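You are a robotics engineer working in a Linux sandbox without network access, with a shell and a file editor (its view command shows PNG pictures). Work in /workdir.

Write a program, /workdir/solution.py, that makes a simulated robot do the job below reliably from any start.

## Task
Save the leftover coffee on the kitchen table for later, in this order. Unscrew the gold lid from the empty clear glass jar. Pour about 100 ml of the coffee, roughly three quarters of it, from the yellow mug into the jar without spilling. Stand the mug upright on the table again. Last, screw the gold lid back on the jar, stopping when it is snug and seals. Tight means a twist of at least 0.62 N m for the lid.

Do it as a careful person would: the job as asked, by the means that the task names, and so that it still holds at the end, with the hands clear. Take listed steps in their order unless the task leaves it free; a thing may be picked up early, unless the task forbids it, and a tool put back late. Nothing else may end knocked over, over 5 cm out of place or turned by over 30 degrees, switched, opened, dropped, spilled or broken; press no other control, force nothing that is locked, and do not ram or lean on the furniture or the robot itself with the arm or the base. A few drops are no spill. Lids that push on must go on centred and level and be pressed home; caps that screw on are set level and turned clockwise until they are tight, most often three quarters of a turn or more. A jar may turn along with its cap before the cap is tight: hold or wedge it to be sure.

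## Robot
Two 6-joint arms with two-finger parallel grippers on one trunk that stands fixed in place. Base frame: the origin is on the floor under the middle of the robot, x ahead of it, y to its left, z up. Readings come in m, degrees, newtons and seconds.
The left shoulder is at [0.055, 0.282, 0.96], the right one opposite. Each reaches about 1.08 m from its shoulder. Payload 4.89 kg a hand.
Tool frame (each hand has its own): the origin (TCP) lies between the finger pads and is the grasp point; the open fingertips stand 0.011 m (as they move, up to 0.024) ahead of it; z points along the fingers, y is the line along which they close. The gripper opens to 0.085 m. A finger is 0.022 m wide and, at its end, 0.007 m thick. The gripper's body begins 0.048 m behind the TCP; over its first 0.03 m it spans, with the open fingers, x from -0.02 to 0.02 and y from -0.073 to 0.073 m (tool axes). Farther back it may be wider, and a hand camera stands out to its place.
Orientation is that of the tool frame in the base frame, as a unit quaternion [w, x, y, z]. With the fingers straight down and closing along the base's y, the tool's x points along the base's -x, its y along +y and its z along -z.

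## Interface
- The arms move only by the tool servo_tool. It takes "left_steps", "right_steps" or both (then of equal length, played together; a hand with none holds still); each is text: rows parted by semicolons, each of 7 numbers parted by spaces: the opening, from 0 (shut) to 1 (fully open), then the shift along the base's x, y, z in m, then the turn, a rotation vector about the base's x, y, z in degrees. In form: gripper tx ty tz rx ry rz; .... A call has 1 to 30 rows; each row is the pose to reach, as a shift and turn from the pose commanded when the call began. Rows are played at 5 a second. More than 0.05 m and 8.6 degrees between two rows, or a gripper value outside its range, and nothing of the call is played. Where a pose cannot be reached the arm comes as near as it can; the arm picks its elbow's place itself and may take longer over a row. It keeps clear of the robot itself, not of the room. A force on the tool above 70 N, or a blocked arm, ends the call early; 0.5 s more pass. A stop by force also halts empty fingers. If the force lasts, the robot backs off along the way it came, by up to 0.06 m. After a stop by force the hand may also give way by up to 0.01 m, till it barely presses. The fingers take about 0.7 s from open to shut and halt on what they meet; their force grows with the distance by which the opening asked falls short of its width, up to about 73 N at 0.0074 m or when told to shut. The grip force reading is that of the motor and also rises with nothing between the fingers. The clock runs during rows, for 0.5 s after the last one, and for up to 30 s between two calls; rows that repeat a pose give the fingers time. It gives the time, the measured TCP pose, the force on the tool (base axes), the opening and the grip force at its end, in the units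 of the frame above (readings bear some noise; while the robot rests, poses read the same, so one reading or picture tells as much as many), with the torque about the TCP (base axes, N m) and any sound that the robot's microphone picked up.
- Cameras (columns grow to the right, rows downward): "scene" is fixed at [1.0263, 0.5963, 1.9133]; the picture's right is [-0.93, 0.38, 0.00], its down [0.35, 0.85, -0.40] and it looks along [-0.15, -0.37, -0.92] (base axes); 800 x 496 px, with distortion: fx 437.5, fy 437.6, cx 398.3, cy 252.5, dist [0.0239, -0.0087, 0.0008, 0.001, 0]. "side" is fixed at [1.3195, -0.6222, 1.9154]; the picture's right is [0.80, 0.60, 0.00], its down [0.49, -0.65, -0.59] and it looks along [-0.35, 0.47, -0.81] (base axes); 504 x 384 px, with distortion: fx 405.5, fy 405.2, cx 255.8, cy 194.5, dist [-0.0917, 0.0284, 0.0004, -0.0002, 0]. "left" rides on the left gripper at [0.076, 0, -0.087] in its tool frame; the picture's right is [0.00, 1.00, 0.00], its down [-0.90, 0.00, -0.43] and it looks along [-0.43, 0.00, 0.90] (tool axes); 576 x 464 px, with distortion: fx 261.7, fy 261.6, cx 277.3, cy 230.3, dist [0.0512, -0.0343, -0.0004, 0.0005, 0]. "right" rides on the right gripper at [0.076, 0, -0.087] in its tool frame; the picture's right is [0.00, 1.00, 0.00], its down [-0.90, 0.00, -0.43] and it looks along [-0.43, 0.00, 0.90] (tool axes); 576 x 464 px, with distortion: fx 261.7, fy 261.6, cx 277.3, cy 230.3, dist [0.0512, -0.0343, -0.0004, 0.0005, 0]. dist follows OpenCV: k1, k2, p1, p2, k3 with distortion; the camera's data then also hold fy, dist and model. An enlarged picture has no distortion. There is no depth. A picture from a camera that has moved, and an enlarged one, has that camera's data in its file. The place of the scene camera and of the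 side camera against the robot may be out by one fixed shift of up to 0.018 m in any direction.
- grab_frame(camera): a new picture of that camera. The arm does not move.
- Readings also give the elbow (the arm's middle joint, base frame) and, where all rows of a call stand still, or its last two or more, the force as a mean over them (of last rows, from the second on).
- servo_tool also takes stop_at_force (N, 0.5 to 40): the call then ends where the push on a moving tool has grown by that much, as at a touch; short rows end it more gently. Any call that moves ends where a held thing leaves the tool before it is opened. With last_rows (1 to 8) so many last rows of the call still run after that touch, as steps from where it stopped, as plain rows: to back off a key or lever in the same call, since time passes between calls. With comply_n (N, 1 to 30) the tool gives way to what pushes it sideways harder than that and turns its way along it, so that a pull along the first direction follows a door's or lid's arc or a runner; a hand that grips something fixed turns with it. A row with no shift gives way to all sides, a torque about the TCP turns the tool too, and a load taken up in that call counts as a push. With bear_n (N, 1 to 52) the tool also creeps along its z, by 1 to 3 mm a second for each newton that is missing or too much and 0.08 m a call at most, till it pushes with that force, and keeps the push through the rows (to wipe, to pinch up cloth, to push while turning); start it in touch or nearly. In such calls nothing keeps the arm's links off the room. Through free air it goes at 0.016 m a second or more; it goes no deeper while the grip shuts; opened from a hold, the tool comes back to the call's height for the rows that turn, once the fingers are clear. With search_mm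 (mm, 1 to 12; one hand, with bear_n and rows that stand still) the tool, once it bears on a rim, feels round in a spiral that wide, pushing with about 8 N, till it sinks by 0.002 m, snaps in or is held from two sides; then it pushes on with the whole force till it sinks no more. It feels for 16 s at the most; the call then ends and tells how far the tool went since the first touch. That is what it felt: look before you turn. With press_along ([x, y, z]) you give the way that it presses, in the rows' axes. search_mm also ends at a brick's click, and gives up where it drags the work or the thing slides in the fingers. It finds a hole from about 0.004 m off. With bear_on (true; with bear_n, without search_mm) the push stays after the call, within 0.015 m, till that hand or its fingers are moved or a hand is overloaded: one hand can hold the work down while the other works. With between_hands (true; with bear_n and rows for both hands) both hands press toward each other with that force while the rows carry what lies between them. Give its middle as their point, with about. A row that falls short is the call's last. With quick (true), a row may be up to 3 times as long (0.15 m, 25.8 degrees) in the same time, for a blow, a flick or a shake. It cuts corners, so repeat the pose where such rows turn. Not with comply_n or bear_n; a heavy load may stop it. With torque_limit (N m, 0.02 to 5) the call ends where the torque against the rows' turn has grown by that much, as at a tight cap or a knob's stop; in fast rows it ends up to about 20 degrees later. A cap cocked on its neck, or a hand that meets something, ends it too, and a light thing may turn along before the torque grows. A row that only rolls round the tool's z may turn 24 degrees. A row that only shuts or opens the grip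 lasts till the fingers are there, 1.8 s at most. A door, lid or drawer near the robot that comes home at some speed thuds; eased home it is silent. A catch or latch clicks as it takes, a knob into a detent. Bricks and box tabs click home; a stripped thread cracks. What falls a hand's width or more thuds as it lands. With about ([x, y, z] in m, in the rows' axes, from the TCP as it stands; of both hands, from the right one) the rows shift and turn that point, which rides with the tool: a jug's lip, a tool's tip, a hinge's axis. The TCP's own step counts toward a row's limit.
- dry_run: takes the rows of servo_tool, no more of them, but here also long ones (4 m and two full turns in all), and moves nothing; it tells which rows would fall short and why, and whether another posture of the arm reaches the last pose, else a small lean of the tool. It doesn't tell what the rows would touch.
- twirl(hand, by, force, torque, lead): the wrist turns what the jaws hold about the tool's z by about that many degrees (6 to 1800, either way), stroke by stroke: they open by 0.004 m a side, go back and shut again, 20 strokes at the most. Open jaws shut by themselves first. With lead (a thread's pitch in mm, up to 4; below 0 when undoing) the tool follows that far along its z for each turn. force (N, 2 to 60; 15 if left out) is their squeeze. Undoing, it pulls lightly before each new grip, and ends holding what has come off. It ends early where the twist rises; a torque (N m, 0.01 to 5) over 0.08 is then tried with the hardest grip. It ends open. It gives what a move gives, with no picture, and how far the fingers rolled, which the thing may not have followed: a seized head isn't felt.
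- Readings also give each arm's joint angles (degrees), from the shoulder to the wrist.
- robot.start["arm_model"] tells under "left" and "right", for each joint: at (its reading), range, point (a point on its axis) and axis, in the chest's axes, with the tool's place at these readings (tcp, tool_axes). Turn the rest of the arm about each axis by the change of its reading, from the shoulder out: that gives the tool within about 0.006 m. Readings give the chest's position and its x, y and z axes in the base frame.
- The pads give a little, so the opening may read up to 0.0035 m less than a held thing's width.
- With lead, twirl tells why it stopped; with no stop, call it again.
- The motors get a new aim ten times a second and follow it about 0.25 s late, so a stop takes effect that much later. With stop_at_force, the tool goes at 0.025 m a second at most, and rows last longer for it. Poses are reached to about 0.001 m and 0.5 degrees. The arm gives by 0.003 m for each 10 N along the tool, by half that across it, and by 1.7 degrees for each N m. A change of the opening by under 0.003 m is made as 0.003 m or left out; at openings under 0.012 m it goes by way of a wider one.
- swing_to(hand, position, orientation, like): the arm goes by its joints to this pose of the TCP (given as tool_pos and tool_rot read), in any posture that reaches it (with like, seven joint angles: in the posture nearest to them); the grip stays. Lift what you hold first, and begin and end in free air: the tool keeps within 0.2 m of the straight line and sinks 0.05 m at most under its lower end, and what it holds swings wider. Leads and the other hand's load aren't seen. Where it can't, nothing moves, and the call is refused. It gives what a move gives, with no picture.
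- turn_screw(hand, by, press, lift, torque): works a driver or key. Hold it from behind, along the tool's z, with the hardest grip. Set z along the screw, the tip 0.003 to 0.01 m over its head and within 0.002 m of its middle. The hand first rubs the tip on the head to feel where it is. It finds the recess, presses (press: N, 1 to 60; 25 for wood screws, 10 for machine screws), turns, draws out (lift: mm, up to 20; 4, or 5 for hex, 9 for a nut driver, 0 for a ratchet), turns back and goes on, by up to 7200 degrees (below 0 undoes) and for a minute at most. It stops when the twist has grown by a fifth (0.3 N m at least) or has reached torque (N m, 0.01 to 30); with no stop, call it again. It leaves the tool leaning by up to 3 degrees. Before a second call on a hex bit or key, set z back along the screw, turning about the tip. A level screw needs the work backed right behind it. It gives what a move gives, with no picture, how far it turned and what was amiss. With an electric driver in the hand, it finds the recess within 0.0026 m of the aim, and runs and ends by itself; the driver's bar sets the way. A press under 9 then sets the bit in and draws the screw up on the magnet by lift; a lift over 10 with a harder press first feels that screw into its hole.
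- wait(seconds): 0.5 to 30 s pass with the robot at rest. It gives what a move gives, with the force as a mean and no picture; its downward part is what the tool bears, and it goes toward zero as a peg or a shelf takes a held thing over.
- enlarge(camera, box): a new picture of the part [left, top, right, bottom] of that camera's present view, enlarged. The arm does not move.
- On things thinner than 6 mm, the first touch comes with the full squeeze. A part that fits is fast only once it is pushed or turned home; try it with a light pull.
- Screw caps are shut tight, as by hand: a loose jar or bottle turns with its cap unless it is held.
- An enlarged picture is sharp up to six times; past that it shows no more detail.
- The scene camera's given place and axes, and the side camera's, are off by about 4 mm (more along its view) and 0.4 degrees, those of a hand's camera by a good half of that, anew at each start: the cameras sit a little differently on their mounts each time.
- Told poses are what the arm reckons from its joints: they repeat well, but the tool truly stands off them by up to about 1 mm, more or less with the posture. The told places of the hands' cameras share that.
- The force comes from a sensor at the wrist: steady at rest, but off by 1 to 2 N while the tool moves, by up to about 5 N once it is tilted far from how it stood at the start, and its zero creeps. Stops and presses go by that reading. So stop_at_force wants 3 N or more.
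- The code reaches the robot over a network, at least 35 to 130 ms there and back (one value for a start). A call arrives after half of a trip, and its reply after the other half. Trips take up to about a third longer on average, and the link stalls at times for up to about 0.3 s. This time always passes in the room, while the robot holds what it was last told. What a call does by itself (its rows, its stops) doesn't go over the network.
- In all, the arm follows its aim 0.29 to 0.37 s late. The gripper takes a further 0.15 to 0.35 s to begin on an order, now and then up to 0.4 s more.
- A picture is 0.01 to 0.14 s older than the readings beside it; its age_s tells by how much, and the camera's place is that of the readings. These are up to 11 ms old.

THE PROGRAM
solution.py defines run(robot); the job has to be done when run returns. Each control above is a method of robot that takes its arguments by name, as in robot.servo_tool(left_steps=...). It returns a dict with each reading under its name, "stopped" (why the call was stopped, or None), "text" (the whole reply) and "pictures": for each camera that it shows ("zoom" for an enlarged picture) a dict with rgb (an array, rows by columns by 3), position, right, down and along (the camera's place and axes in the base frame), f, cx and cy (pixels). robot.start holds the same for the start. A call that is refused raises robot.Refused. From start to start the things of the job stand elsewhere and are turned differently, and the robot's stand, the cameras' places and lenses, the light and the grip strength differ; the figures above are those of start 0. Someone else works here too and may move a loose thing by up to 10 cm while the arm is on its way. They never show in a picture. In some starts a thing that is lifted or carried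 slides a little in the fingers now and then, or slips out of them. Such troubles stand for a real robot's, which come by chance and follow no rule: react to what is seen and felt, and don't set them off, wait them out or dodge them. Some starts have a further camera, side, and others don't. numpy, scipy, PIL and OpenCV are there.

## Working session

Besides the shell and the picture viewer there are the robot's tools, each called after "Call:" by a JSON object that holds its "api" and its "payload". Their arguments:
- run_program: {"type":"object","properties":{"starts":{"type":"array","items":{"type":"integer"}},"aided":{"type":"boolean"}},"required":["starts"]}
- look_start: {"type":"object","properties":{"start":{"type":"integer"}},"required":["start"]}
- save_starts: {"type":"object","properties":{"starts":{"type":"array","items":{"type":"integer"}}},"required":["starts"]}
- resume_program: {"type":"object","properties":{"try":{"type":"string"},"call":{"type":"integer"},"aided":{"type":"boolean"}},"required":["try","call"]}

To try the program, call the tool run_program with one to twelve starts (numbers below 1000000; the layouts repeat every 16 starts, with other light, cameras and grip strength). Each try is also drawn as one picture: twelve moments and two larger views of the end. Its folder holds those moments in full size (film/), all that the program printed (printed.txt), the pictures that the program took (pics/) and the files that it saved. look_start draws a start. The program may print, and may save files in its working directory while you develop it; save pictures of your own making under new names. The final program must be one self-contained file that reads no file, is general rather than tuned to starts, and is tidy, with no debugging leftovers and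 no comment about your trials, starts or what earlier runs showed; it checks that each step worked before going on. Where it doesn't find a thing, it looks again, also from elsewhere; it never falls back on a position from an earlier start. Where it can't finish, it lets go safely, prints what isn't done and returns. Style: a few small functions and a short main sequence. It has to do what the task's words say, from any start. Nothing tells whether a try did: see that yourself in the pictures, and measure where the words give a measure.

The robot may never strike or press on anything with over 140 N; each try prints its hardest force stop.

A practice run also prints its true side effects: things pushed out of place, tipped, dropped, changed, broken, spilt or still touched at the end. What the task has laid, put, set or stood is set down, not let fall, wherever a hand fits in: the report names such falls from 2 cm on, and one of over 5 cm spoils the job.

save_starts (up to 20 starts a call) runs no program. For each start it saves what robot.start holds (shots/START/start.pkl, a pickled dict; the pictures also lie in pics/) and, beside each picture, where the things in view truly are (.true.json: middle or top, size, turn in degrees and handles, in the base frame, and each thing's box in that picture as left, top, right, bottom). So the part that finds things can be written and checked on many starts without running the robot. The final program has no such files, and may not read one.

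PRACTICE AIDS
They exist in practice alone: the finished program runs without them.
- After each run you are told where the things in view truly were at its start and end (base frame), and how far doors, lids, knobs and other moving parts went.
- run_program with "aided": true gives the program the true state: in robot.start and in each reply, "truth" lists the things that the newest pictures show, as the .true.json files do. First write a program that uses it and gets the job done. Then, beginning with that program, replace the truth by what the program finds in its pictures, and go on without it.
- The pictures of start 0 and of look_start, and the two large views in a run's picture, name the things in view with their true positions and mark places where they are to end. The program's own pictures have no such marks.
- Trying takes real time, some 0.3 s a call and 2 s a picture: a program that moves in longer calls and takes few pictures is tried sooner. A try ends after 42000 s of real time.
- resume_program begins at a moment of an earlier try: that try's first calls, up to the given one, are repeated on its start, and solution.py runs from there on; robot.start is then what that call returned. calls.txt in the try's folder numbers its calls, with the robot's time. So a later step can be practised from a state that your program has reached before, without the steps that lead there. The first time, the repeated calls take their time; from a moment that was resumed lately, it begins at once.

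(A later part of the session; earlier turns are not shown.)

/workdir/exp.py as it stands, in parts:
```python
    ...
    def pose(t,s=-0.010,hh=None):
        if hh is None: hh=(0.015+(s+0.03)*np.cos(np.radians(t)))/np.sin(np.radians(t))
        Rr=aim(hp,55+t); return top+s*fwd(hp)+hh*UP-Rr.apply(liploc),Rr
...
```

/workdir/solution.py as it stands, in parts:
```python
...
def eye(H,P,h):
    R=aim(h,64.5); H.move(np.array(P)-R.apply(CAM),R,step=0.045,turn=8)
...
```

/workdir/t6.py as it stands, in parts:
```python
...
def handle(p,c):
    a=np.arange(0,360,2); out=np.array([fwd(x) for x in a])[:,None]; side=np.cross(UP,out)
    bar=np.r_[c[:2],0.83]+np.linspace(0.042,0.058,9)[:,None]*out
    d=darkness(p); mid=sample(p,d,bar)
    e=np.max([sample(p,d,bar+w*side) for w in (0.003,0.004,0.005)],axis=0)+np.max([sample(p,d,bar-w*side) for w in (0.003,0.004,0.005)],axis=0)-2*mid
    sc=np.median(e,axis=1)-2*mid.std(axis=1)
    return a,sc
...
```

View /workdir/pics/a.png

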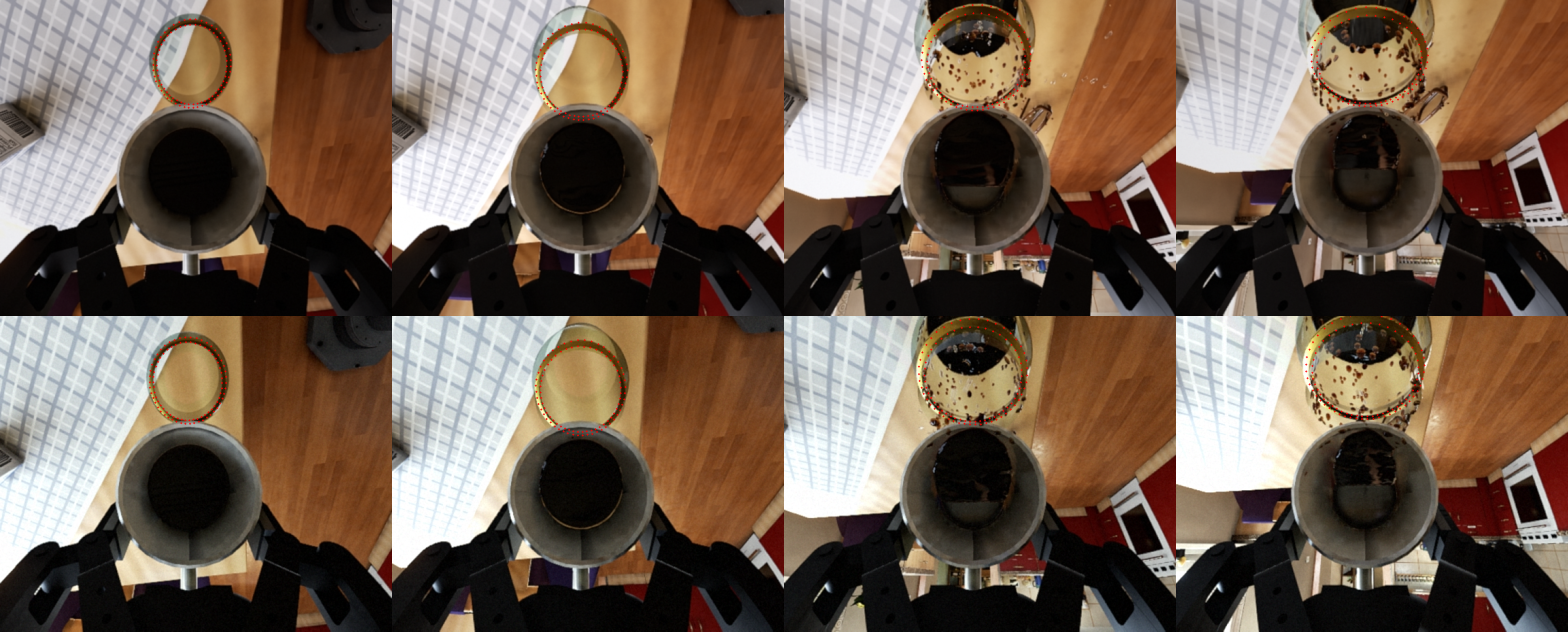

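```bash
cd /workdir && cat > main.py <<'EOF'
"""Unscrew a jar, pour 100 ml of coffee into it from a mug, and screw it shut again.

The left hand steadies the jar and pours. The right hand works the lid, and its
camera looks down on the table. Lengths are in metres and angles in degrees.
"""
import numpy as np
from scipy import ndimage, optimize
from scipy.spatial.transform import Rotation

UP = np.array([0.0, 0.0, 1.0])
TABLE = 0.751                      # height of the table top with its cloth
JAR_HEIGHT, RING_HEIGHT, CAPPED_HEIGHT = 0.099, 0.078, 0.102
JAR_WIDTH, JAR_MOUTH = 0.073, 0.028
LID_HEIGHT, LID_WIDTH = 0.015, 0.0625
MUG_HEIGHT, MUG_WIDTH, MUG_BORE, MUG_DEPTH = 0.096, 0.073, 0.0325, 0.093
POUR_ML, TIGHT_NM = 100, 0.8

CAMERA = np.array([0.076, 0.0, -0.087])     # a hand's camera in its tool frame
RIGHT_BASE, LID_REACH = np.array([0.06, -0.42, 0.0]), 0.875
JAR_PITCH, MUG_PITCH, POUR_HEADING = 8, 55, -100


class Failed(Exception):
    """A step did not work."""


# ---------------------------------------------------------------- geometry

def level(heading):
    """Level unit vector(s) toward a heading."""
    a = np.radians(heading)
    return np.stack([np.cos(a), np.sin(a), 0 * a], axis=-1)


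def aim(heading, pitch):
    """Tool orientation with the fingers toward a heading and pitched down."""
    return Rotation.from_euler("ZYZ", [heading, 90 + pitch, 180], degrees=True)


def at_height(point, height):
    """The place over a point at a height above the table."""
    return np.array([point[0], point[1], TABLE + height])


def apart(a, b):
    """Level distance(s) between points."""
    return np.linalg.norm((a - b)[..., :2], axis=-1)


def grid(span, step):
    """All shifts within +-span along x, y and z."""
    axes = [step * np.arange(-round(s / step), round(s / step) + 1) for s in span]
    return np.stack(np.meshgrid(*axes, indexing="ij"), axis=-1)


# ------------------------------------------------------------------ vision

def sample(pic, image, points):
    """Values of an image where the camera sees these points."""
    rays = points - pic["position"]
    x, y = (rays @ pic[axis] / (rays @ pic["along"]) for axis in ("right", "down"))
    k1, k2, p1, p2, k3 = pic.get("dist", np.zeros(5))
    r2 = np.minimum(x * x + y * y, 2.5)
    gain = 1 + r2 * (k1 + r2 * (k2 + r2 * k3))
    u = pic["cx"] + pic["f"] * (x * gain + 2 * p1 * x * y + p2 * (r2 + 2 * x * x))
    v = pic["cy"] + pic.get("fy", pic["f"]) * (y * gain + 2 * p2 * x * y + p1 * (r2 + 2 * y * y))
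    return ndimage.map_coordinates(image, [v, u], order=1, mode="nearest")


def darkness(pic):
    return -np.sqrt(pic["rgb"].max(axis=2) / 255 + 0.05)


def goldness(pic):
    green, blue = pic["rgb"][..., 1].astype(float), pic["rgb"][..., 2]
    return (green - blue) / (green + blue + 20)


def fit_outline(pic, image, points, inward, span, contrast):
    """Shift an outline within +-span until the image rises inward all along it.

    Returns the shift and a score of up to 1.
    """
    def score(shifts, gap):
        places = points + shifts[..., None, :]
        rise = sample(pic, image, places + gap * inward) - sample(pic, image, places - gap * inward)
        return np.tanh(rise / contrast).mean(axis=-1)

    pixel = np.linalg.norm(points.mean(axis=0) - pic["position"]) / pic["f"]
    step, free = max(2 * pixel, max(span) / 80), np.array(span) > 0
    shifts = grid(span, step).reshape(-1, 3)
    best = shifts[score(shifts, step).argmax()]
    for gap in (2 * pixel, pixel):
        options = {"initial_simplex": np.vstack([best, best + step * np.eye(3)]), "xatol": 3e-5}
        best = free * optimize.minimize(lambda s: -score(free * s, gap), best,
                                        method="Nelder-Mead", options=options).x
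    return best, float(score(best, 2 * pixel))


# The round things: feature, its contrast, least score, and the radii of their
# edges (negative where the feature lies outside the edge).
CIRCLES = {
    "lid": (goldness, 0.15, 0.5, [0.0307]),
    "ring": (goldness, 0.1, 0.5, [0.0315, -0.0285]),      # gold ring on the jar's neck
    "coffee": (darkness, 0.25, 0.5, [MUG_BORE]),
    "rim": (darkness, 0.1, 0.35, [0.0344, -0.0362]),      # the mug's white rim
}


def find_circle(pic, kind, near, span):
    """Middle of a level round thing within +-span of a point, or None."""
    feature, contrast, least, radii = CIRCLES[kind]
    out = level(np.arange(0, 360, 7.5))
    points = near + np.vstack([abs(r) * out for r in radii])
    inward = np.vstack([-np.sign(r) * out for r in radii])
    if kind == "lid":       # toward the camera its lower edge is the outline
        points[:, 2] -= 0.003 + 0.014 * (out @ (pic["position"] - near) > 0.01)
    shift, score = fit_outline(pic, feature(pic), points, inward, span, contrast)
    return near + shift if score > least else None


def find_handle(pic, mug):
    """Heading of the mug's handle: a bright bar with dark sides."""
    headings = np.arange(0, 360, 2)
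    out, dark = level(headings)[:, None], darkness(pic)
    bar = at_height(mug, 0.08) + np.linspace(0.042, 0.058, 9)[:, None] * out
    middle = sample(pic, dark, bar)
    sides = sum(np.max([sample(pic, dark, bar + side * width * np.cross(UP, out))
                        for width in (0.003, 0.004, 0.005)], axis=0) for side in (-1, 1))
    return headings[(np.median(sides - 2 * middle, axis=1) - 2 * middle.std(axis=1)).argmax()]


def find_fingers(pic, pos, rot):
    """How far the open pads seem shifted in the tool frame, and the fit's score."""
    edges = [([x, 0.0426, 0.0115], [0, 1, 0]) for x in np.linspace(-0.008, 0.008, 8)]
    edges += [([-0.011, 0.0426, z], [0, 1, 0]) for z in np.linspace(-0.018, 0.006, 8)]
    edges += [([0.011, y, 0.0115], [0, 0, -1.2]) for y in np.linspace(0.0436, 0.0476, 5)]
    edges = np.vstack([edges, np.array(edges) * [1, -1, 1]])
    shift, score = fit_outline(pic, darkness(pic), pos + rot.apply(edges[:, 0]),
                               rot.apply(edges[:, 1]), [0.009] * 3, 0.3)
    return rot.inv().apply(shift), score


class Table:
    """Where the things stand, and how much bare table there is around each spot."""

    STEP = 0.003

    def __init__(self, views, jar, mug, handle):
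        self.jar, self.mug, self.handle, self.lid = jar, mug, handle, None
        self.spots = at_height((jar + mug) / 2, 0) + grid([0.3, 0.3, 0], self.STEP)[:, :, 0]
        first, second = (np.log([ndimage.gaussian_filter(sample(pic, colour + 20.0, self.spots), 1)
                                 for colour in np.moveaxis(pic["rgb"], 2, 0)]) for pic in views)
        change, red = first - second, first[0] - first[1]
        raised = abs(change - np.median(change, axis=(1, 2), keepdims=True)).max(axis=0) > 0.12
        for pic in views:       # the jar is no obstacle to itself
            for lean in (0, 0.15, 0.3):
                raised &= apart(self.spots, jar + lean * (jar - pic["position"])) > 0.055
        floor = red - np.percentile(red, 30) > 0.42
        taken = ndimage.binary_opening(raised | floor, np.ones((2, 2)))
        self.room = self.STEP * ndimage.distance_transform_edt(np.pad(~taken, 1))[1:-1, 1:-1]

    def mug_gap(self, points):
        """Level distance(s) to the mug's body or handle."""
        return np.minimum(apart(points, self.mug) - MUG_WIDTH / 2,
                          apart(points, self.mug + 0.056 * level(self.handle)) - 0.012)

    def best_spot(self, near, *margins):
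        """The spot nearest to a point at which the right hand reaches and all margins hold."""
        margin = np.min([LID_REACH - apart(self.spots, RIGHT_BASE), *margins], axis=0)
        cost = apart(self.spots, near) - 20 * np.minimum(margin, 0)
        best = np.unravel_index(cost.argmin(), cost.shape)
        if margin[best] < -0.015:
            raise Failed("there is no free spot on the table")
        return self.spots[best]


# -------------------------------------------------------------------- arms

class Arm:
    """One arm, moved by absolute poses. Both arms share the newest readings."""

    def __init__(self, robot, side, readings):
        self.robot, self.side, self.readings = robot, side, readings
        self.width = 1.0
        self.camera_error, self.camera_score = np.zeros(3), 0.4

    def read(self, name):
        return np.array(self.readings[f"{self.side}_{name}"])

    @property
    def pos(self):
        return self.read("tool_pos")

    @property
    def rot(self):
        return Rotation.from_quat(np.roll(self.read("tool_rot"), -1))

    def call(self, control, **arguments):
        reply = getattr(self.robot, control)(**arguments)
        self.readings.update(reply)
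        return reply

    def play(self, poses, **options):
        """Pass through poses, five a second. False if the motion was stopped."""
        pos, rot = self.pos, self.rot
        for first in range(0, len(poses), 30):
            part = poses[first:first + 30]
            rows = ([self.width, *(p - pos), *(r * rot.inv()).as_rotvec(degrees=True)] for p, r in part)
            steps = ";".join(" ".join(f"{value:.5f}" for value in row) for row in rows)
            if self.call("servo_tool", **{self.side + "_steps": steps}, **options)["stopped"]:
                return False
            pos, rot = part[-1]
        return True

    def reach(self, pos=None, rot=None, step=0.03, turn=8, **options):
        """Go straight toward a pose. False if the motion was stopped."""
        shift = np.zeros(3) if pos is None else pos - self.pos
        spin = np.zeros(3) if rot is None else (rot * self.rot.inv()).as_rotvec(degrees=True)
        rows = int(max(np.linalg.norm(shift) / step, np.linalg.norm(spin) / turn)) + 1
        return self.play([(self.pos + part * shift, Rotation.from_rotvec(part * spin, degrees=True) * self.rot)
                          for part in np.arange(1, rows + 1) / rows], **options)

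    def move(self, pos=None, rot=None, **options):
        """Go straight to a pose through free air."""
        if not self.reach(pos, rot, **options):
            raise Failed(f"the {self.side} arm was stopped: {self.readings['stopped']}")

    def touch_down(self, depth):
        """Sink until the tool, or what it holds, rests on something."""
        if self.reach(self.pos - depth * UP, step=0.003, stop_at_force=4):
            raise Failed(f"the {self.side} hand found nothing to set its load on")

    def grip(self, width):
        self.width = width
        self.play([(self.pos, self.rot)] * 2)

    def holds(self, width):
        return self.width == 0 and abs(self.read("opening") - width) < 0.004

    def swing(self, pos, rot, joints):
        """Change to the posture nearest to these joint angles."""
        for rise in (0, 0.05, 0.1):
            try:
                self.call("swing_to", hand=self.side, position=(pos + rise * UP).tolist(),
                          orientation=np.roll(rot.as_quat(), 1).tolist(), like=joints)
                return
            except self.robot.Refused:
                self.move(self.pos + 0.05 * UP)
        raise Failed(f"the {self.side} arm cannot change its posture")

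    def look(self):
        """A picture of the hand's camera, whose place is corrected by the fingers in view."""
        pic = dict(self.call("grab_frame", camera=self.side)["pictures"][self.side])
        pic.update({key: np.array(pic[key]) for key in ("position", "right", "down", "along")})
        if self.read("opening") > 0.084:
            error, score = find_fingers(pic, self.pos, self.rot)
            if score > self.camera_score:
                self.camera_error, self.camera_score = error, score
        pic["position"] = pic["position"] - self.rot.apply(self.camera_error)
        return pic

    def look_down(self, place, heading):
        """A picture straight down from a place, or from as near as the arm gets."""
        rot = aim(heading, 64.5)
        self.reach(place - rot.apply(CAMERA), rot, step=0.04)
        return self.look()


def search(arm, kind, near, heading=60):
    """Find a round thing from straight above, looking around its last place if need be."""
    for offset in ([0, 0, 0.23], [0, 0, 0.38], [0.1, 0, 0.38], [0, -0.15, 0.38], [0, 0.15, 0.38], [-0.1, 0, 0.38]):
        found, view = near, near + offset
        for _ in range(4):
            pic = arm.look_down(at_height(view, max(view[2] - TABLE, 0.32)), heading)
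            found = find_circle(pic, kind, found, [0.8 * (pic["position"][2] - near[2])] * 2 + [0])
            if found is None:
                break
            if apart(found, view) < 0.02 and view[2] - near[2] < 0.3:
                return found, pic
            view = found + 0.23 * UP
    raise Failed(f"the {kind} is not to be seen")


def park(arm):
    side = 1 if arm.side == "left" else -1
    arm.move(np.array([0.52, 0.42 * side, 1.12]), aim(180 if side > 0 else 120, 90), step=0.045)


# ------------------------------------------------------------------- steps

def survey(left, right):
    """Find the jar and the mug, and map the bare table around them."""
    park(left)
    middle = at_height([0.8, 0.0], 0.04)
    pic = right.look_down(at_height(middle, 0.47), 60)
    guess = find_circle(pic, "coffee", middle, [0.3, 0.3, 0])
    mug, close = search(right, "coffee", middle if guess is None else guess)
    guess = find_circle(pic, "lid", at_height(middle, CAPPED_HEIGHT), [0.3, 0.3, 0])
    jar, _ = search(right, "lid", at_height(middle, CAPPED_HEIGHT) if guess is None else guess)
    above = at_height((jar + mug) / 2, 0.47)
    views = [right.look_down(above + shift, 60) for shift in ([-0.01, -0.03, 0], [-0.05, -0.11, 0])]
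    return Table(views, jar, mug, find_handle(close, mug))


def jar_heading(table, jar):
    """The left hand's heading to the jar, turned as far as it takes to miss the mug."""
    hand = np.array([[0.02, 0.05], [0, 0.052], [-0.02, 0.058], [-0.04, 0.072], [-0.06, 0.077],
                     [-0.09, 0.077], [-0.12, 0.077], [-0.16, 0.077], [-0.1, 0], [-0.2, 0]])

    def cost(heading):
        outline = [jar + ahead * level(heading) + side * aside * level(heading + 90)
                   for ahead, aside in hand for side in (-1, 1)]
        return abs(heading + 12) + 1e4 * max(0, 0.012 - table.mug_gap(np.array(outline)).min())

    return min(range(-60, 31, 4), key=cost)


def hold_jar(left, right, table, kind, height):
    """Take the jar by its side with the left hand, under the right hand's camera."""
    left.swing(np.array([0.58, 0.22, 1.02]), aim(-15, JAR_PITCH), [14, 43, 0, 112, 60, -84, 0])
    for _ in range(4):
        jar, _ = search(right, kind, at_height(table.jar, height))
        table.jar, heading = jar, jar_heading(table, jar)
        grasp, ahead = at_height(jar, 0.059) - 0.003 * level(heading), level(heading)
        left.move(grasp - 0.17 * ahead + 0.14 * UP, aim(heading, JAR_PITCH))
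        left.move(grasp - 0.065 * ahead + 0.015 * UP, aim(heading, JAR_PITCH))
        if find_circle(right.look(), kind, jar, [0.002, 0.002, 0]) is not None:
            if left.reach(grasp, aim(heading, JAR_PITCH), step=0.005, stop_at_force=8):
                left.grip(0)
            if left.holds(JAR_WIDTH):
                return heading
        leave_jar(left)
    raise Failed("the jar could not be grasped")


def leave_jar(left):
    left.grip(1)
    back = -left.rot.apply(UP) * [1, 1, 0]
    left.move(left.pos + 0.07 * back + 0.015 * UP)
    left.move(left.pos + 0.09 * back + 0.19 * UP)


def draw_jar_near(left, table):
    """Stand the held jar where the right hand reaches its lid and the mug is out of the way."""
    if apart(table.jar, RIGHT_BASE) < LID_REACH + 0.005 and table.mug_gap(table.jar) > 0.06:
        return
    spot = table.best_spot(table.jar, table.room - 0.048, table.mug_gap(table.spots) - 0.065)
    shift = (spot - table.jar) * [1, 1, 0]
    blocked = table.mug_gap(table.jar + np.outer(np.linspace(0.1, 1, 10), shift)).min() < 0.05
    start, lift = left.pos, (0.115 if blocked else 0.01) * UP
    for place in (start + lift, start + lift + shift, start + shift + 0.01 * UP):
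        left.move(place, step=0.015)
    table.jar = table.jar + shift
    left.touch_down(0.02)


def take_lid(right, lid, heading):
    """Grip the lid from above. False if it is no longer there or the grip misses it."""
    rot = aim(heading, 90)
    right.move(lid + 0.06 * UP, rot)
    seen = find_circle(right.look(), "lid", lid, [0.008, 0.008, 0])
    if seen is not None and apart(seen, lid) < 0.004:
        if right.reach(lid + 0.008 * UP, rot, step=0.005, stop_at_force=8):
            right.grip(0)
    if right.holds(LID_WIDTH):
        return True
    leave_lid(right)
    return False


def leave_lid(right):
    right.grip(1)
    right.move(right.pos + 0.1 * UP)


def turn_lid(right, degrees, rise=0.0, rate=10, **options):
    """Roll the right hand about the vertical. False if the motion was stopped."""
    rot = Rotation.from_euler("z", degrees, degrees=True) * right.rot
    return right.reach(right.pos + rise * UP, rot, turn=rate, **options)


def unscrew(right, table, heading):
    """Undo the lid in quarter turns until a light pull lifts it off."""
    for _ in range(3):
        table.jar, _ = search(right, "lid", at_height(table.jar, CAPPED_HEIGHT))
        if take_lid(right, table.jar, heading + 135):
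            break
    for stroke in range(10):
        if not right.holds(LID_WIDTH):
            break
        turn_lid(right, 90, rise=0.001)
        if stroke >= 2 and right.reach(right.pos + 0.012 * UP, step=0.002, stop_at_force=6):
            return
        right.grip(0.86)
        right.move(at_height(table.jar, CAPPED_HEIGHT + 0.009 + 0.0008 * stroke), aim(heading + 135, 90), turn=20)
        right.grip(0)
    raise Failed("the lid does not come off")


def lid_heading(table, lid):
    """The right hand's heading over the lid, with its camera away from the nearest tall thing."""
    away = lid - min(table.mug, table.jar, key=lambda thing: apart(thing, lid))
    return float(np.clip(np.degrees(np.arctan2(away[1], away[0])) % 360, 120, 250))


def lay_lid(right, table):
    """Set the lid down on a free spot."""
    right.move(at_height(right.pos, CAPPED_HEIGHT + 0.04))
    table.lid = table.best_spot(table.jar + [0, -0.18, 0], table.room - 0.06,
                                table.mug_gap(table.spots) - 0.08, table.jar[1] - 0.15 - table.spots[..., 1])
    right.move(at_height(table.lid, CAPPED_HEIGHT + 0.04), aim(lid_heading(table, table.lid), 90))
    right.move(at_height(table.lid, LID_HEIGHT + 0.025))
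    right.touch_down(0.03)
    leave_lid(right)


def see_mug(pic, rim):
    """Middles of the mug's rim and of the coffee's surface, seen from above."""
    rim = find_circle(pic, "rim", rim, [0.015] * 3)
    coffee = None if rim is None else find_circle(pic, "coffee", rim - 0.06 * UP, [0.015, 0.015, 0.036])
    if coffee is None:
        raise Failed("the mug is not upright under the camera")
    return rim, coffee


def mug_ml(depth, tilt=0):
    """What the mug holds with the coffee that far under its lip, at a tilt."""
    x = (np.arange(200) + 0.5) / 100 * MUG_BORE - MUG_BORE
    deep = np.maximum(MUG_DEPTH - depth - (MUG_BORE - x) * np.tan(np.radians(tilt)), 0)
    return 1e6 * np.sum(2 * np.sqrt(MUG_BORE ** 2 - x ** 2) * deep) * MUG_BORE / 100


def brim_tilt(ml):
    """The tilt at which that much coffee stands at the mug's lip."""
    return min(np.arange(20, 88, 0.1), key=lambda tilt: abs(mug_ml(0, tilt) - ml))


class HeldMug:
    """How the mug sits in the left hand and how full it is, seen while it is near upright."""

    def __init__(self, left, heading, pitch):
        rim, coffee = see_mug(left.look(), left.pos + 0.024 * UP)
        axis = rim - coffee
        self.ml = mug_ml(np.linalg.norm(axis))
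        self.pitch = pitch - np.degrees(np.arctan2(axis @ level(heading), axis[2]))
        self.rim = left.rot.inv().apply(rim - left.pos)
        self.lip = self.rim + aim(0, self.pitch).inv().apply([0.035, 0, 0])

    def standing(self, place, height, heading):
        """Tool pose for the upright mug with its foot at a height over a place."""
        rot = aim(heading, self.pitch)
        return at_height(place, height + MUG_HEIGHT) - rot.apply(self.rim), rot

    def pouring(self, jar, tilt, gap=0.012, short=0.008):
        """Tool pose for the mug tilted over the jar, with a gap between its wall and the mouth."""
        rot, t = aim(POUR_HEADING, self.pitch + tilt), np.radians(tilt)
        height = JAR_HEIGHT + (gap + (JAR_MOUTH - short) * np.cos(t)) / np.sin(t)
        return at_height(jar, height) - short * level(POUR_HEADING) - rot.apply(self.lip), rot


def take_mug(left, table):
    """Grasp the mug from above and behind, with its handle under the palm, and lift it."""
    left.swing(np.array([0.72, 0.15, 1.06]), aim(-50, MUG_PITCH), [14, 54, 0, 80, 173, 65, 152])
    for _ in range(4):
        table.mug, pic = search(left, "coffee", at_height(table.mug, 0.04), -50)
        table.handle = find_handle(pic, table.mug)
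        heading = -50 + np.clip((table.handle - 130 + 180) % 360 - 180, -90, 90) * 0.7
        grasp, rot = at_height(table.mug, MUG_HEIGHT - 0.024), aim(heading, MUG_PITCH)
        left.move(grasp + 0.06 * UP - 0.02 * level(heading), rot)
        seen = find_circle(left.look(), "coffee", table.mug, [0.01] * 3)
        if seen is not None and apart(seen, grasp) < 0.004:
            if left.reach(at_height(seen, MUG_HEIGHT - 0.024), rot, step=0.005, stop_at_force=8):
                left.grip(0)
        if left.holds(MUG_WIDTH) and left.reach(grasp + 0.13 * UP, rot, step=0.012):
            return heading
        leave_mug(left)
    raise Failed("the mug could not be grasped")


def leave_mug(left):
    left.grip(1)
    left.move(left.pos - 0.03 * left.rot.apply(UP) + 0.03 * UP)
    left.move(at_height(left.pos, 0.26))


def tip_out(left, table, mug, keep):
    """Bring the mug's lip over the jar's mouth and tilt it until only `keep` ml are left."""
    first, last = brim_tilt(mug.ml), brim_tilt(keep)
    ready = min(first - 15, 42)
    for _ in range(4):
        left.move(*mug.pouring(table.jar, ready, gap=0.055, short=0.03), step=0.015, turn=4)
        ring = find_circle(left.look(), "ring", at_height(table.jar, RING_HEIGHT), [0.12, 0.12, 0])
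        if ring is None:
            raise Failed("the jar's mouth is not to be seen")
        moved, table.jar = apart(ring, table.jar), ring
        if moved < 0.01:
            break
    left.move(*mug.pouring(table.jar, first - 6), step=0.008, turn=2)
    tilts = [*np.linspace(first - 5, last, 20), *[last] * 10, *np.arange(last - 4, ready, -4)]
    if not left.play([mug.pouring(table.jar, tilt) for tilt in tilts]):
        raise Failed("the pour was stopped")
    left.move(*mug.pouring(table.jar, ready, gap=0.055, short=0.03), step=0.015, turn=4)


def pour(left, table, heading):
    """Pour until the level in the mug has sunk by the amount asked for."""
    mug = HeldMug(left, heading, MUG_PITCH)
    keep = mug.ml - POUR_ML
    for extra in (0, 0, 4):
        tip_out(left, table, mug, mug.aim if extra else keep)
        left.move(*mug.standing(table.mug, 0.13, heading), step=0.015, turn=4)
        mug = HeldMug(left, heading, mug.pitch)
        if mug.ml - keep < 8:
            return mug
    raise Failed("too little coffee was poured")


def stand_mug(left, table, mug, heading):
    """Set the mug down where it stood, let go, and see that it stands."""
    left.move(*mug.standing(table.mug, 0.012, heading), step=0.015)
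    left.touch_down(0.025)
    leave_mug(left)
    rim, _ = see_mug(left.look_down(at_height(table.mug, 0.32), -50), at_height(table.mug, MUG_HEIGHT))
    table.mug = rim


def screw_on(right, table, heading):
    """Fetch the lid, set it on the jar and turn it clockwise until it is tight."""
    ring, _ = search(right, "ring", at_height(table.jar, RING_HEIGHT))
    for _ in range(3):
        table.lid, _ = search(right, "lid", at_height(table.lid, LID_HEIGHT))
        if take_lid(right, table.lid, lid_heading(table, table.lid)):
            break
    else:
        raise Failed("the lid could not be grasped")
    right.move(at_height(right.pos, CAPPED_HEIGHT + 0.04))
    start = aim(heading + 225, 90)
    right.move(at_height(ring, CAPPED_HEIGHT + 0.04), start)
    right.move(at_height(ring, CAPPED_HEIGHT + 0.025), start)
    right.touch_down(0.025)
    for _ in range(8):
        if not turn_lid(right, -90, rate=6, bear_n=5, torque_limit=TIGHT_NM):
            break
        right.grip(0.86)
        right.move(None, start, turn=20)
        right.grip(0)
    right.call("wait", seconds=1)
    for _ in range(8):
        if abs(right.read("torque")[2]) > TIGHT_NM:
            leave_lid(right)
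            return
        turn_lid(right, -3, rate=1)
    raise Failed("the lid is not tight")


def run(robot):
    readings = dict(robot.start)
    left, right = Arm(robot, "left", readings), Arm(robot, "right", readings)
    table = survey(left, right)
    heading = hold_jar(left, right, table, "lid", CAPPED_HEIGHT)
    draw_jar_near(left, table)
    unscrew(right, table, heading)
    lay_lid(right, table)
    park(right)
    leave_jar(left)
    heading = take_mug(left, table)
    mug = pour(left, table, heading)
    stand_mug(left, table, mug, heading)
    heading = hold_jar(left, right, table, "ring", RING_HEIGHT)
    screw_on(right, table, heading)
    park(right)
    leave_jar(left)
EOF
cat > dev.py <<'EOF'


# ======== development logging ========
np.set_printoptions(precision=4, suppress=True, linewidth=200)
LOG = open("log.txt", "w")
def log(*a): print(*a, file=LOG, flush=True)
_call = Arm.call
def _logged(s, control, **k):
    try: r = _call(s, control, **k)
    except Exception as e:
        log("REFUSED", control, s.side, e); raise
    T = {t["name"]: t for t in r.get("truth") or []}
    tr = [f"{n[-3:]}{T[n]['centre']} {T[n]['yaw']:.0f}/{T[n]['tilt']}".replace(", ", ",") for n in ("empty jar", "lid", "mug") if n in T]
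    if control in ("grab_frame", "enlarge"):
        log(f"  pic {s.side[0]} t={r.get('t')}", *tr); return r
    extra = [l[:230] for l in r["text"].split("\n") if not l.startswith(("t:", "left_", "right_", "chest")) and "joints allow" not in l]
    o = {a: b for a, b in k.items() if not a.endswith("steps") and a not in ("hand", "position", "orientation", "like")}
    log(f"[{control[:5]} {s.side[0]} t={r.get('t')}] p={s.pos} f={s.read('ft_force')} mz={s.read('torque')[2]} o={s.read('opening')}", o or "", extra or "", *tr)
    return r
Arm.call = _logged
_fit = fit_outline
LAST = [0]
def fit_outline(*a):
    r = _fit(*a); LAST[0] = r[1]; return r
def _wrap(name, show=None):
    f = globals()[name]
    def g(*a, **k):
        if not show: log("==", name)
        r = f(*a, **k)
        if show: log("    ", name, *show(a, r))
        return r
    globals()[name] = g
_wrap("find_circle", lambda a, r: (a[1], r, round(LAST[0], 2)))
_wrap("find_handle", lambda a, r: (r,))
_wrap("find_fingers", lambda a, r: (np.round(r[0] * 1000, 1), round(r[1], 2)))
for _n in "survey hold_jar draw_jar_near unscrew lay_lid take_mug tip_out stand_mug screw_on".split(): _wrap(_n)
_init = HeldMug.__init__
def _held(s, *a):
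    _init(s, *a); log(f"     HELD ml={s.ml:.1f} pitch={s.pitch:.1f} rim={s.rim}")
HeldMug.__init__ = _held
EOF
python3 - <<'EOF'
import sys; sys.path.insert(0,'/workdir')
import main, base, numpy as np
for h,p in ((10,8),(200,90),(-100,133)): print(np.abs(main.aim(h,p).as_matrix()-base.aim(h,p).as_matrix()).max())
print([ (t,round(main.mug_ml(0,t),1)) for t in (0,55,60,70,75,78,80,82,85)], main.mug_ml(0.056), main.brim_tilt(122), main.brim_tilt(22))
EOF
rm -f log.txt; cat main.py dev.py > solution.py
```

```text
1.249000902703301e-16
3.3306690738754696e-16
2.220446049250313e-16
[(0, np.float64(308.6)), (55, np.float64(154.6)), (60, np.float64(124.9)), (70, np.float64(69.2)), (75, np.float64(45.4)), (78, np.float64(32.8)), (80, np.float64(25.1)), (82, np.float64(18.1)), (85, np.float64(9.0))] 122.79081982780471 60.500000000000576 80.90000000000086
```

Call:
{"api": "run_program", "payload": {"starts": [1], "aided": true}}

```text
start 1: the program ran to its end; ended at 240 s after 118 calls; force stops 0; side effects: spilled 9 ml, which were soaked up; picture: runs/011_start1/film.png
truly, at the start (base frame, m): empty jar middle [0.803, 0.106, 0.8], turned 178.0 degrees; mug middle [0.82, -0.008, 0.8], turned 130.0 degrees; kitchen table top [0.945, -0.075, 0.75], turned 180.0 degrees; lid middle [0.803, 0.106, 0.845], turned 178.0 degrees; folded glasses middle [0.675, 0.26, 0.771], turned -118.0 degrees; sweetener box middle [0.715, -0.22, 0.778], turned 165.0 degrees; milk carton middle [0.97, 0.15, 0.809], turned -155.0 degrees
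truly, at the end (base frame, m): empty jar middle [0.764, 0.094, 0.8], turned -179.0 degrees; mug middle [0.821, -0.01, 0.8], turned 130.0 degrees; kitchen table top [0.945, -0.075, 0.75], turned 180.0 degrees; lid middle [0.765, 0.093, 0.845], turned -123.0 degrees; folded glasses middle [0.675, 0.26, 0.771], turned -118.0 degrees; jug lid middle [0.854, -0.446, 0.929], turned to -0.0 degrees (shut 0.0, open 75.0); milk carton middle [0.97, 0.15, 0.809], turned -155.0 degrees; sweetener box middle [0.715, -0.22, 0.778], turned 165.0 degrees; thermal jug middle [0.837, -0.44, 0.84], turned 162.0 degrees
truly, parts that move: jug lid turns from 0 (shut) to 75 (open) degrees: -0 at the start, -0 to -0 on the way, -0 at the end
```

```bash
cd /workdir && cat > lg.sh <<'EOF'
#!/bin/bash
sed -e 's/\[servo /[/' -e 's/  */ /g' -e 's/stopped in row \([0-9]*\) ([a-z ]*): /R\1 /' -e 's/the force on the tool changed.*got"\]/touch/' -e "s/'stop_at_force'/saf/" /workdir/runs/$1/log.txt | cut -c1-${W:-190}
EOF
./lg.sh 011_start1 | grep -E 'find_|HELD|==|pic' | head -120
```

```text
== survey
 pic r t=None jar[0.803,0.106,0.8] 178/0 lid[0.803,0.106,0.845] 178/0 mug[0.82,-0.008,0.8] 130/0
 find_fingers [ 1. -0.4 -2.9] 0.57
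 find_circle coffee [ 0.8295 -0.0197 0.791 ] 0.92
 pic r t=None jar[0.803,0.106,0.8] 178/0 lid[0.803,0.106,0.845] 178/0 mug[0.82,-0.008,0.8] 130/0
 find_fingers [ 1.7 -0.4 -3.1] 0.72
 find_circle coffee [ 0.8292 -0.0202 0.791 ] 0.88
 find_circle lid [0.8019 0.1052 0.853 ] 0.99
 pic r t=None jar[0.803,0.106,0.8] 178/0 lid[0.803,0.106,0.845] 178/0 mug[0.82,-0.008,0.8] 130/0
 find_fingers [ 1.6 -0.6 -3.3] 0.47
 find_circle lid [0.8019 0.1056 0.853 ] 1.0
 pic r t=None jar[0.803,0.106,0.8] 178/0 lid[0.803,0.106,0.845] 178/0 mug[0.82,-0.008,0.8] 130/0
 find_fingers [-0.3 -0.2 -4. ] 0.57
 pic r t=None jar[0.803,0.106,0.8] 178/0 lid[0.803,0.106,0.845] 178/0 mug[0.82,-0.008,0.8] 130/0
 find_fingers [ 1.7 -0.7 -4. ] 0.54
 find_handle 128
== hold_jar
 pic r t=None jar[0.803,0.106,0.8] 178/0 lid[0.803,0.106,0.845] 178/0 mug[0.82,-0.008,0.8] 130/0
 find_fingers [ 2. -0.5 -3.2] 0.5
 find_circle lid [0.802 0.1058 0.853 ] 1.0
 pic r t=None jar[0.803,0.106,0.8] 178/0 lid[0.803,0.106,0.845] 178/0 mug[0.82,-0.008,0.8] 130/0
 find_fingers [-1.4 -0.6 -2.6] 0.36
 find_circle lid [0.802 0.1058 0.853 ] 1.0
== draw_jar_near
== unscrew
 pic r t=None jar[0.765,0.096,0.8] 178/1 lid[0.765,0.096,0.845] 178/1 mug[0.82,-0.008,0.8] 130/0
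 find_fingers [-7.8 3.8 6.7] 0.47
 find_circle lid [0.7639 0.0954 0.853 ] 0.98
 pic r t=None jar[0.765,0.096,0.8] 178/1 lid[0.765,0.096,0.845] 178/1 mug[0.82,-0.008,0.8] 130/0
 find_fingers [ 0.7 -0.9 -4.7] 0.73
 find_circle lid [0.7641 0.0968 0.853 ] 0.96
== lay_lid
== take_mug
 pic l t=None jar[0.764,0.095,0.8] -177/2 lid[0.746,-0.104,0.759] -169/0 mug[0.82,-0.008,0.8] 130/0
 find_fingers [ 2.2 -1.9 2.2] 0.66
 find_circle coffee [ 0.8302 -0.0205 0.791 ] 0.86
 find_handle 128
 pic l t=None jar[0.764,0.095,0.8] -177/2 lid[0.746,-0.104,0.759] -169/0 mug[0.82,-0.008,0.8] 130/0
 find_fingers [ 1.4 -1.5 2.1] 0.62
 find_circle coffee [ 0.8296 -0.0201 0.7924] 0.84
 pic l t=None jar[0.764,0.095,0.8] -177/2 lid[0.746,-0.104,0.759] -169/0 mug[0.821,-0.01,0.928] 130/0
 find_circle rim [ 0.8313 -0.0202 0.9765] 0.42
 find_circle coffee [ 0.8309 -0.0216 0.9215] 0.72
 HELD ml=125.9 pitch=55.9 rim=[ 0.0146 -0.0013 -0.0201]
== tip_out
 pic l t=None jar[0.764,0.095,0.8] -177/2 lid[0.746,-0.104,0.759] -169/0 mug[0.78,0.194,0.929] 81/43
 find_circle ring [0.7634 0.0938 0.829 ] 0.97
 pic l t=None jar[0.764,0.095,0.8] -177/2 lid[0.746,-0.104,0.759] -169/0 mug[0.819,-0.009,0.928] 130/1
 find_circle rim [ 0.8294 -0.0204 0.9763] 0.43
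 find_circle coffee [ 0.8281 -0.0206 0.8885] 0.57
 HELD ml=17.3 pitch=55.4 rim=[ 0.014 -0.0011 -0.0206]
== stand_mug
 pic l t=None jar[0.764,0.095,0.8] -177/2 lid[0.746,-0.104,0.759] -169/0 mug[0.821,-0.01,0.8] 130/0
 find_fingers [ 1.8 -1.8 2.4] 0.62
 find_circle rim [ 0.8317 -0.0213 0.8469] 0.73
 find_circle coffee [ 0.8285 -0.0225 0.7893] 0.77
== hold_jar
 pic r t=None jar[0.764,0.095,0.8] -177/2 lid[0.746,-0.104,0.759] -169/0 mug[0.821,-0.01,0.8] 130/0
 find_fingers [ 1.7 -0.2 -3.5] 0.55
 find_circle ring [0.765 0.0943 0.829 ] 0.86
 pic r t=None jar[0.764,0.095,0.8] -177/2 lid[0.746,-0.104,0.759] -169/0 mug[0.821,-0.01,0.8] 130/0
 find_fingers [-8.5 4. 7.1] 0.51
 find_circle ring [0.7646 0.0944 0.829 ] 0.84
== screw_on
 pic r t=None jar[0.764,0.094,0.8] -178/2 lid[0.746,-0.104,0.759] -169/0 mug[0.821,-0.01,0.8] 130/0
 find_fingers [-6.5 3.2 5.3] 0.45
 find_circle ring [0.7646 0.0943 0.829 ] 0.85
 pic r t=None jar[0.764,0.094,0.8] -178/2 lid[0.746,-0.104,0.759] -169/0 mug[0.821,-0.01,0.8] 130/0
 find_fingers [ 1.7 -0.7 -3.7] 0.63
 find_circle lid [ 0.7455 -0.1032 0.766 ] 0.99
 pic r t=None jar[0.764,0.094,0.8] -178/2 lid[0.746,-0.104,0.759] -169/0 mug[0.821,-0.01,0.8] 130/0
 find_fingers [-0.2 -1.6 -4. ] 0.75
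 find_circle lid [ 0.7445 -0.1056 0.766 ] 0.88
```

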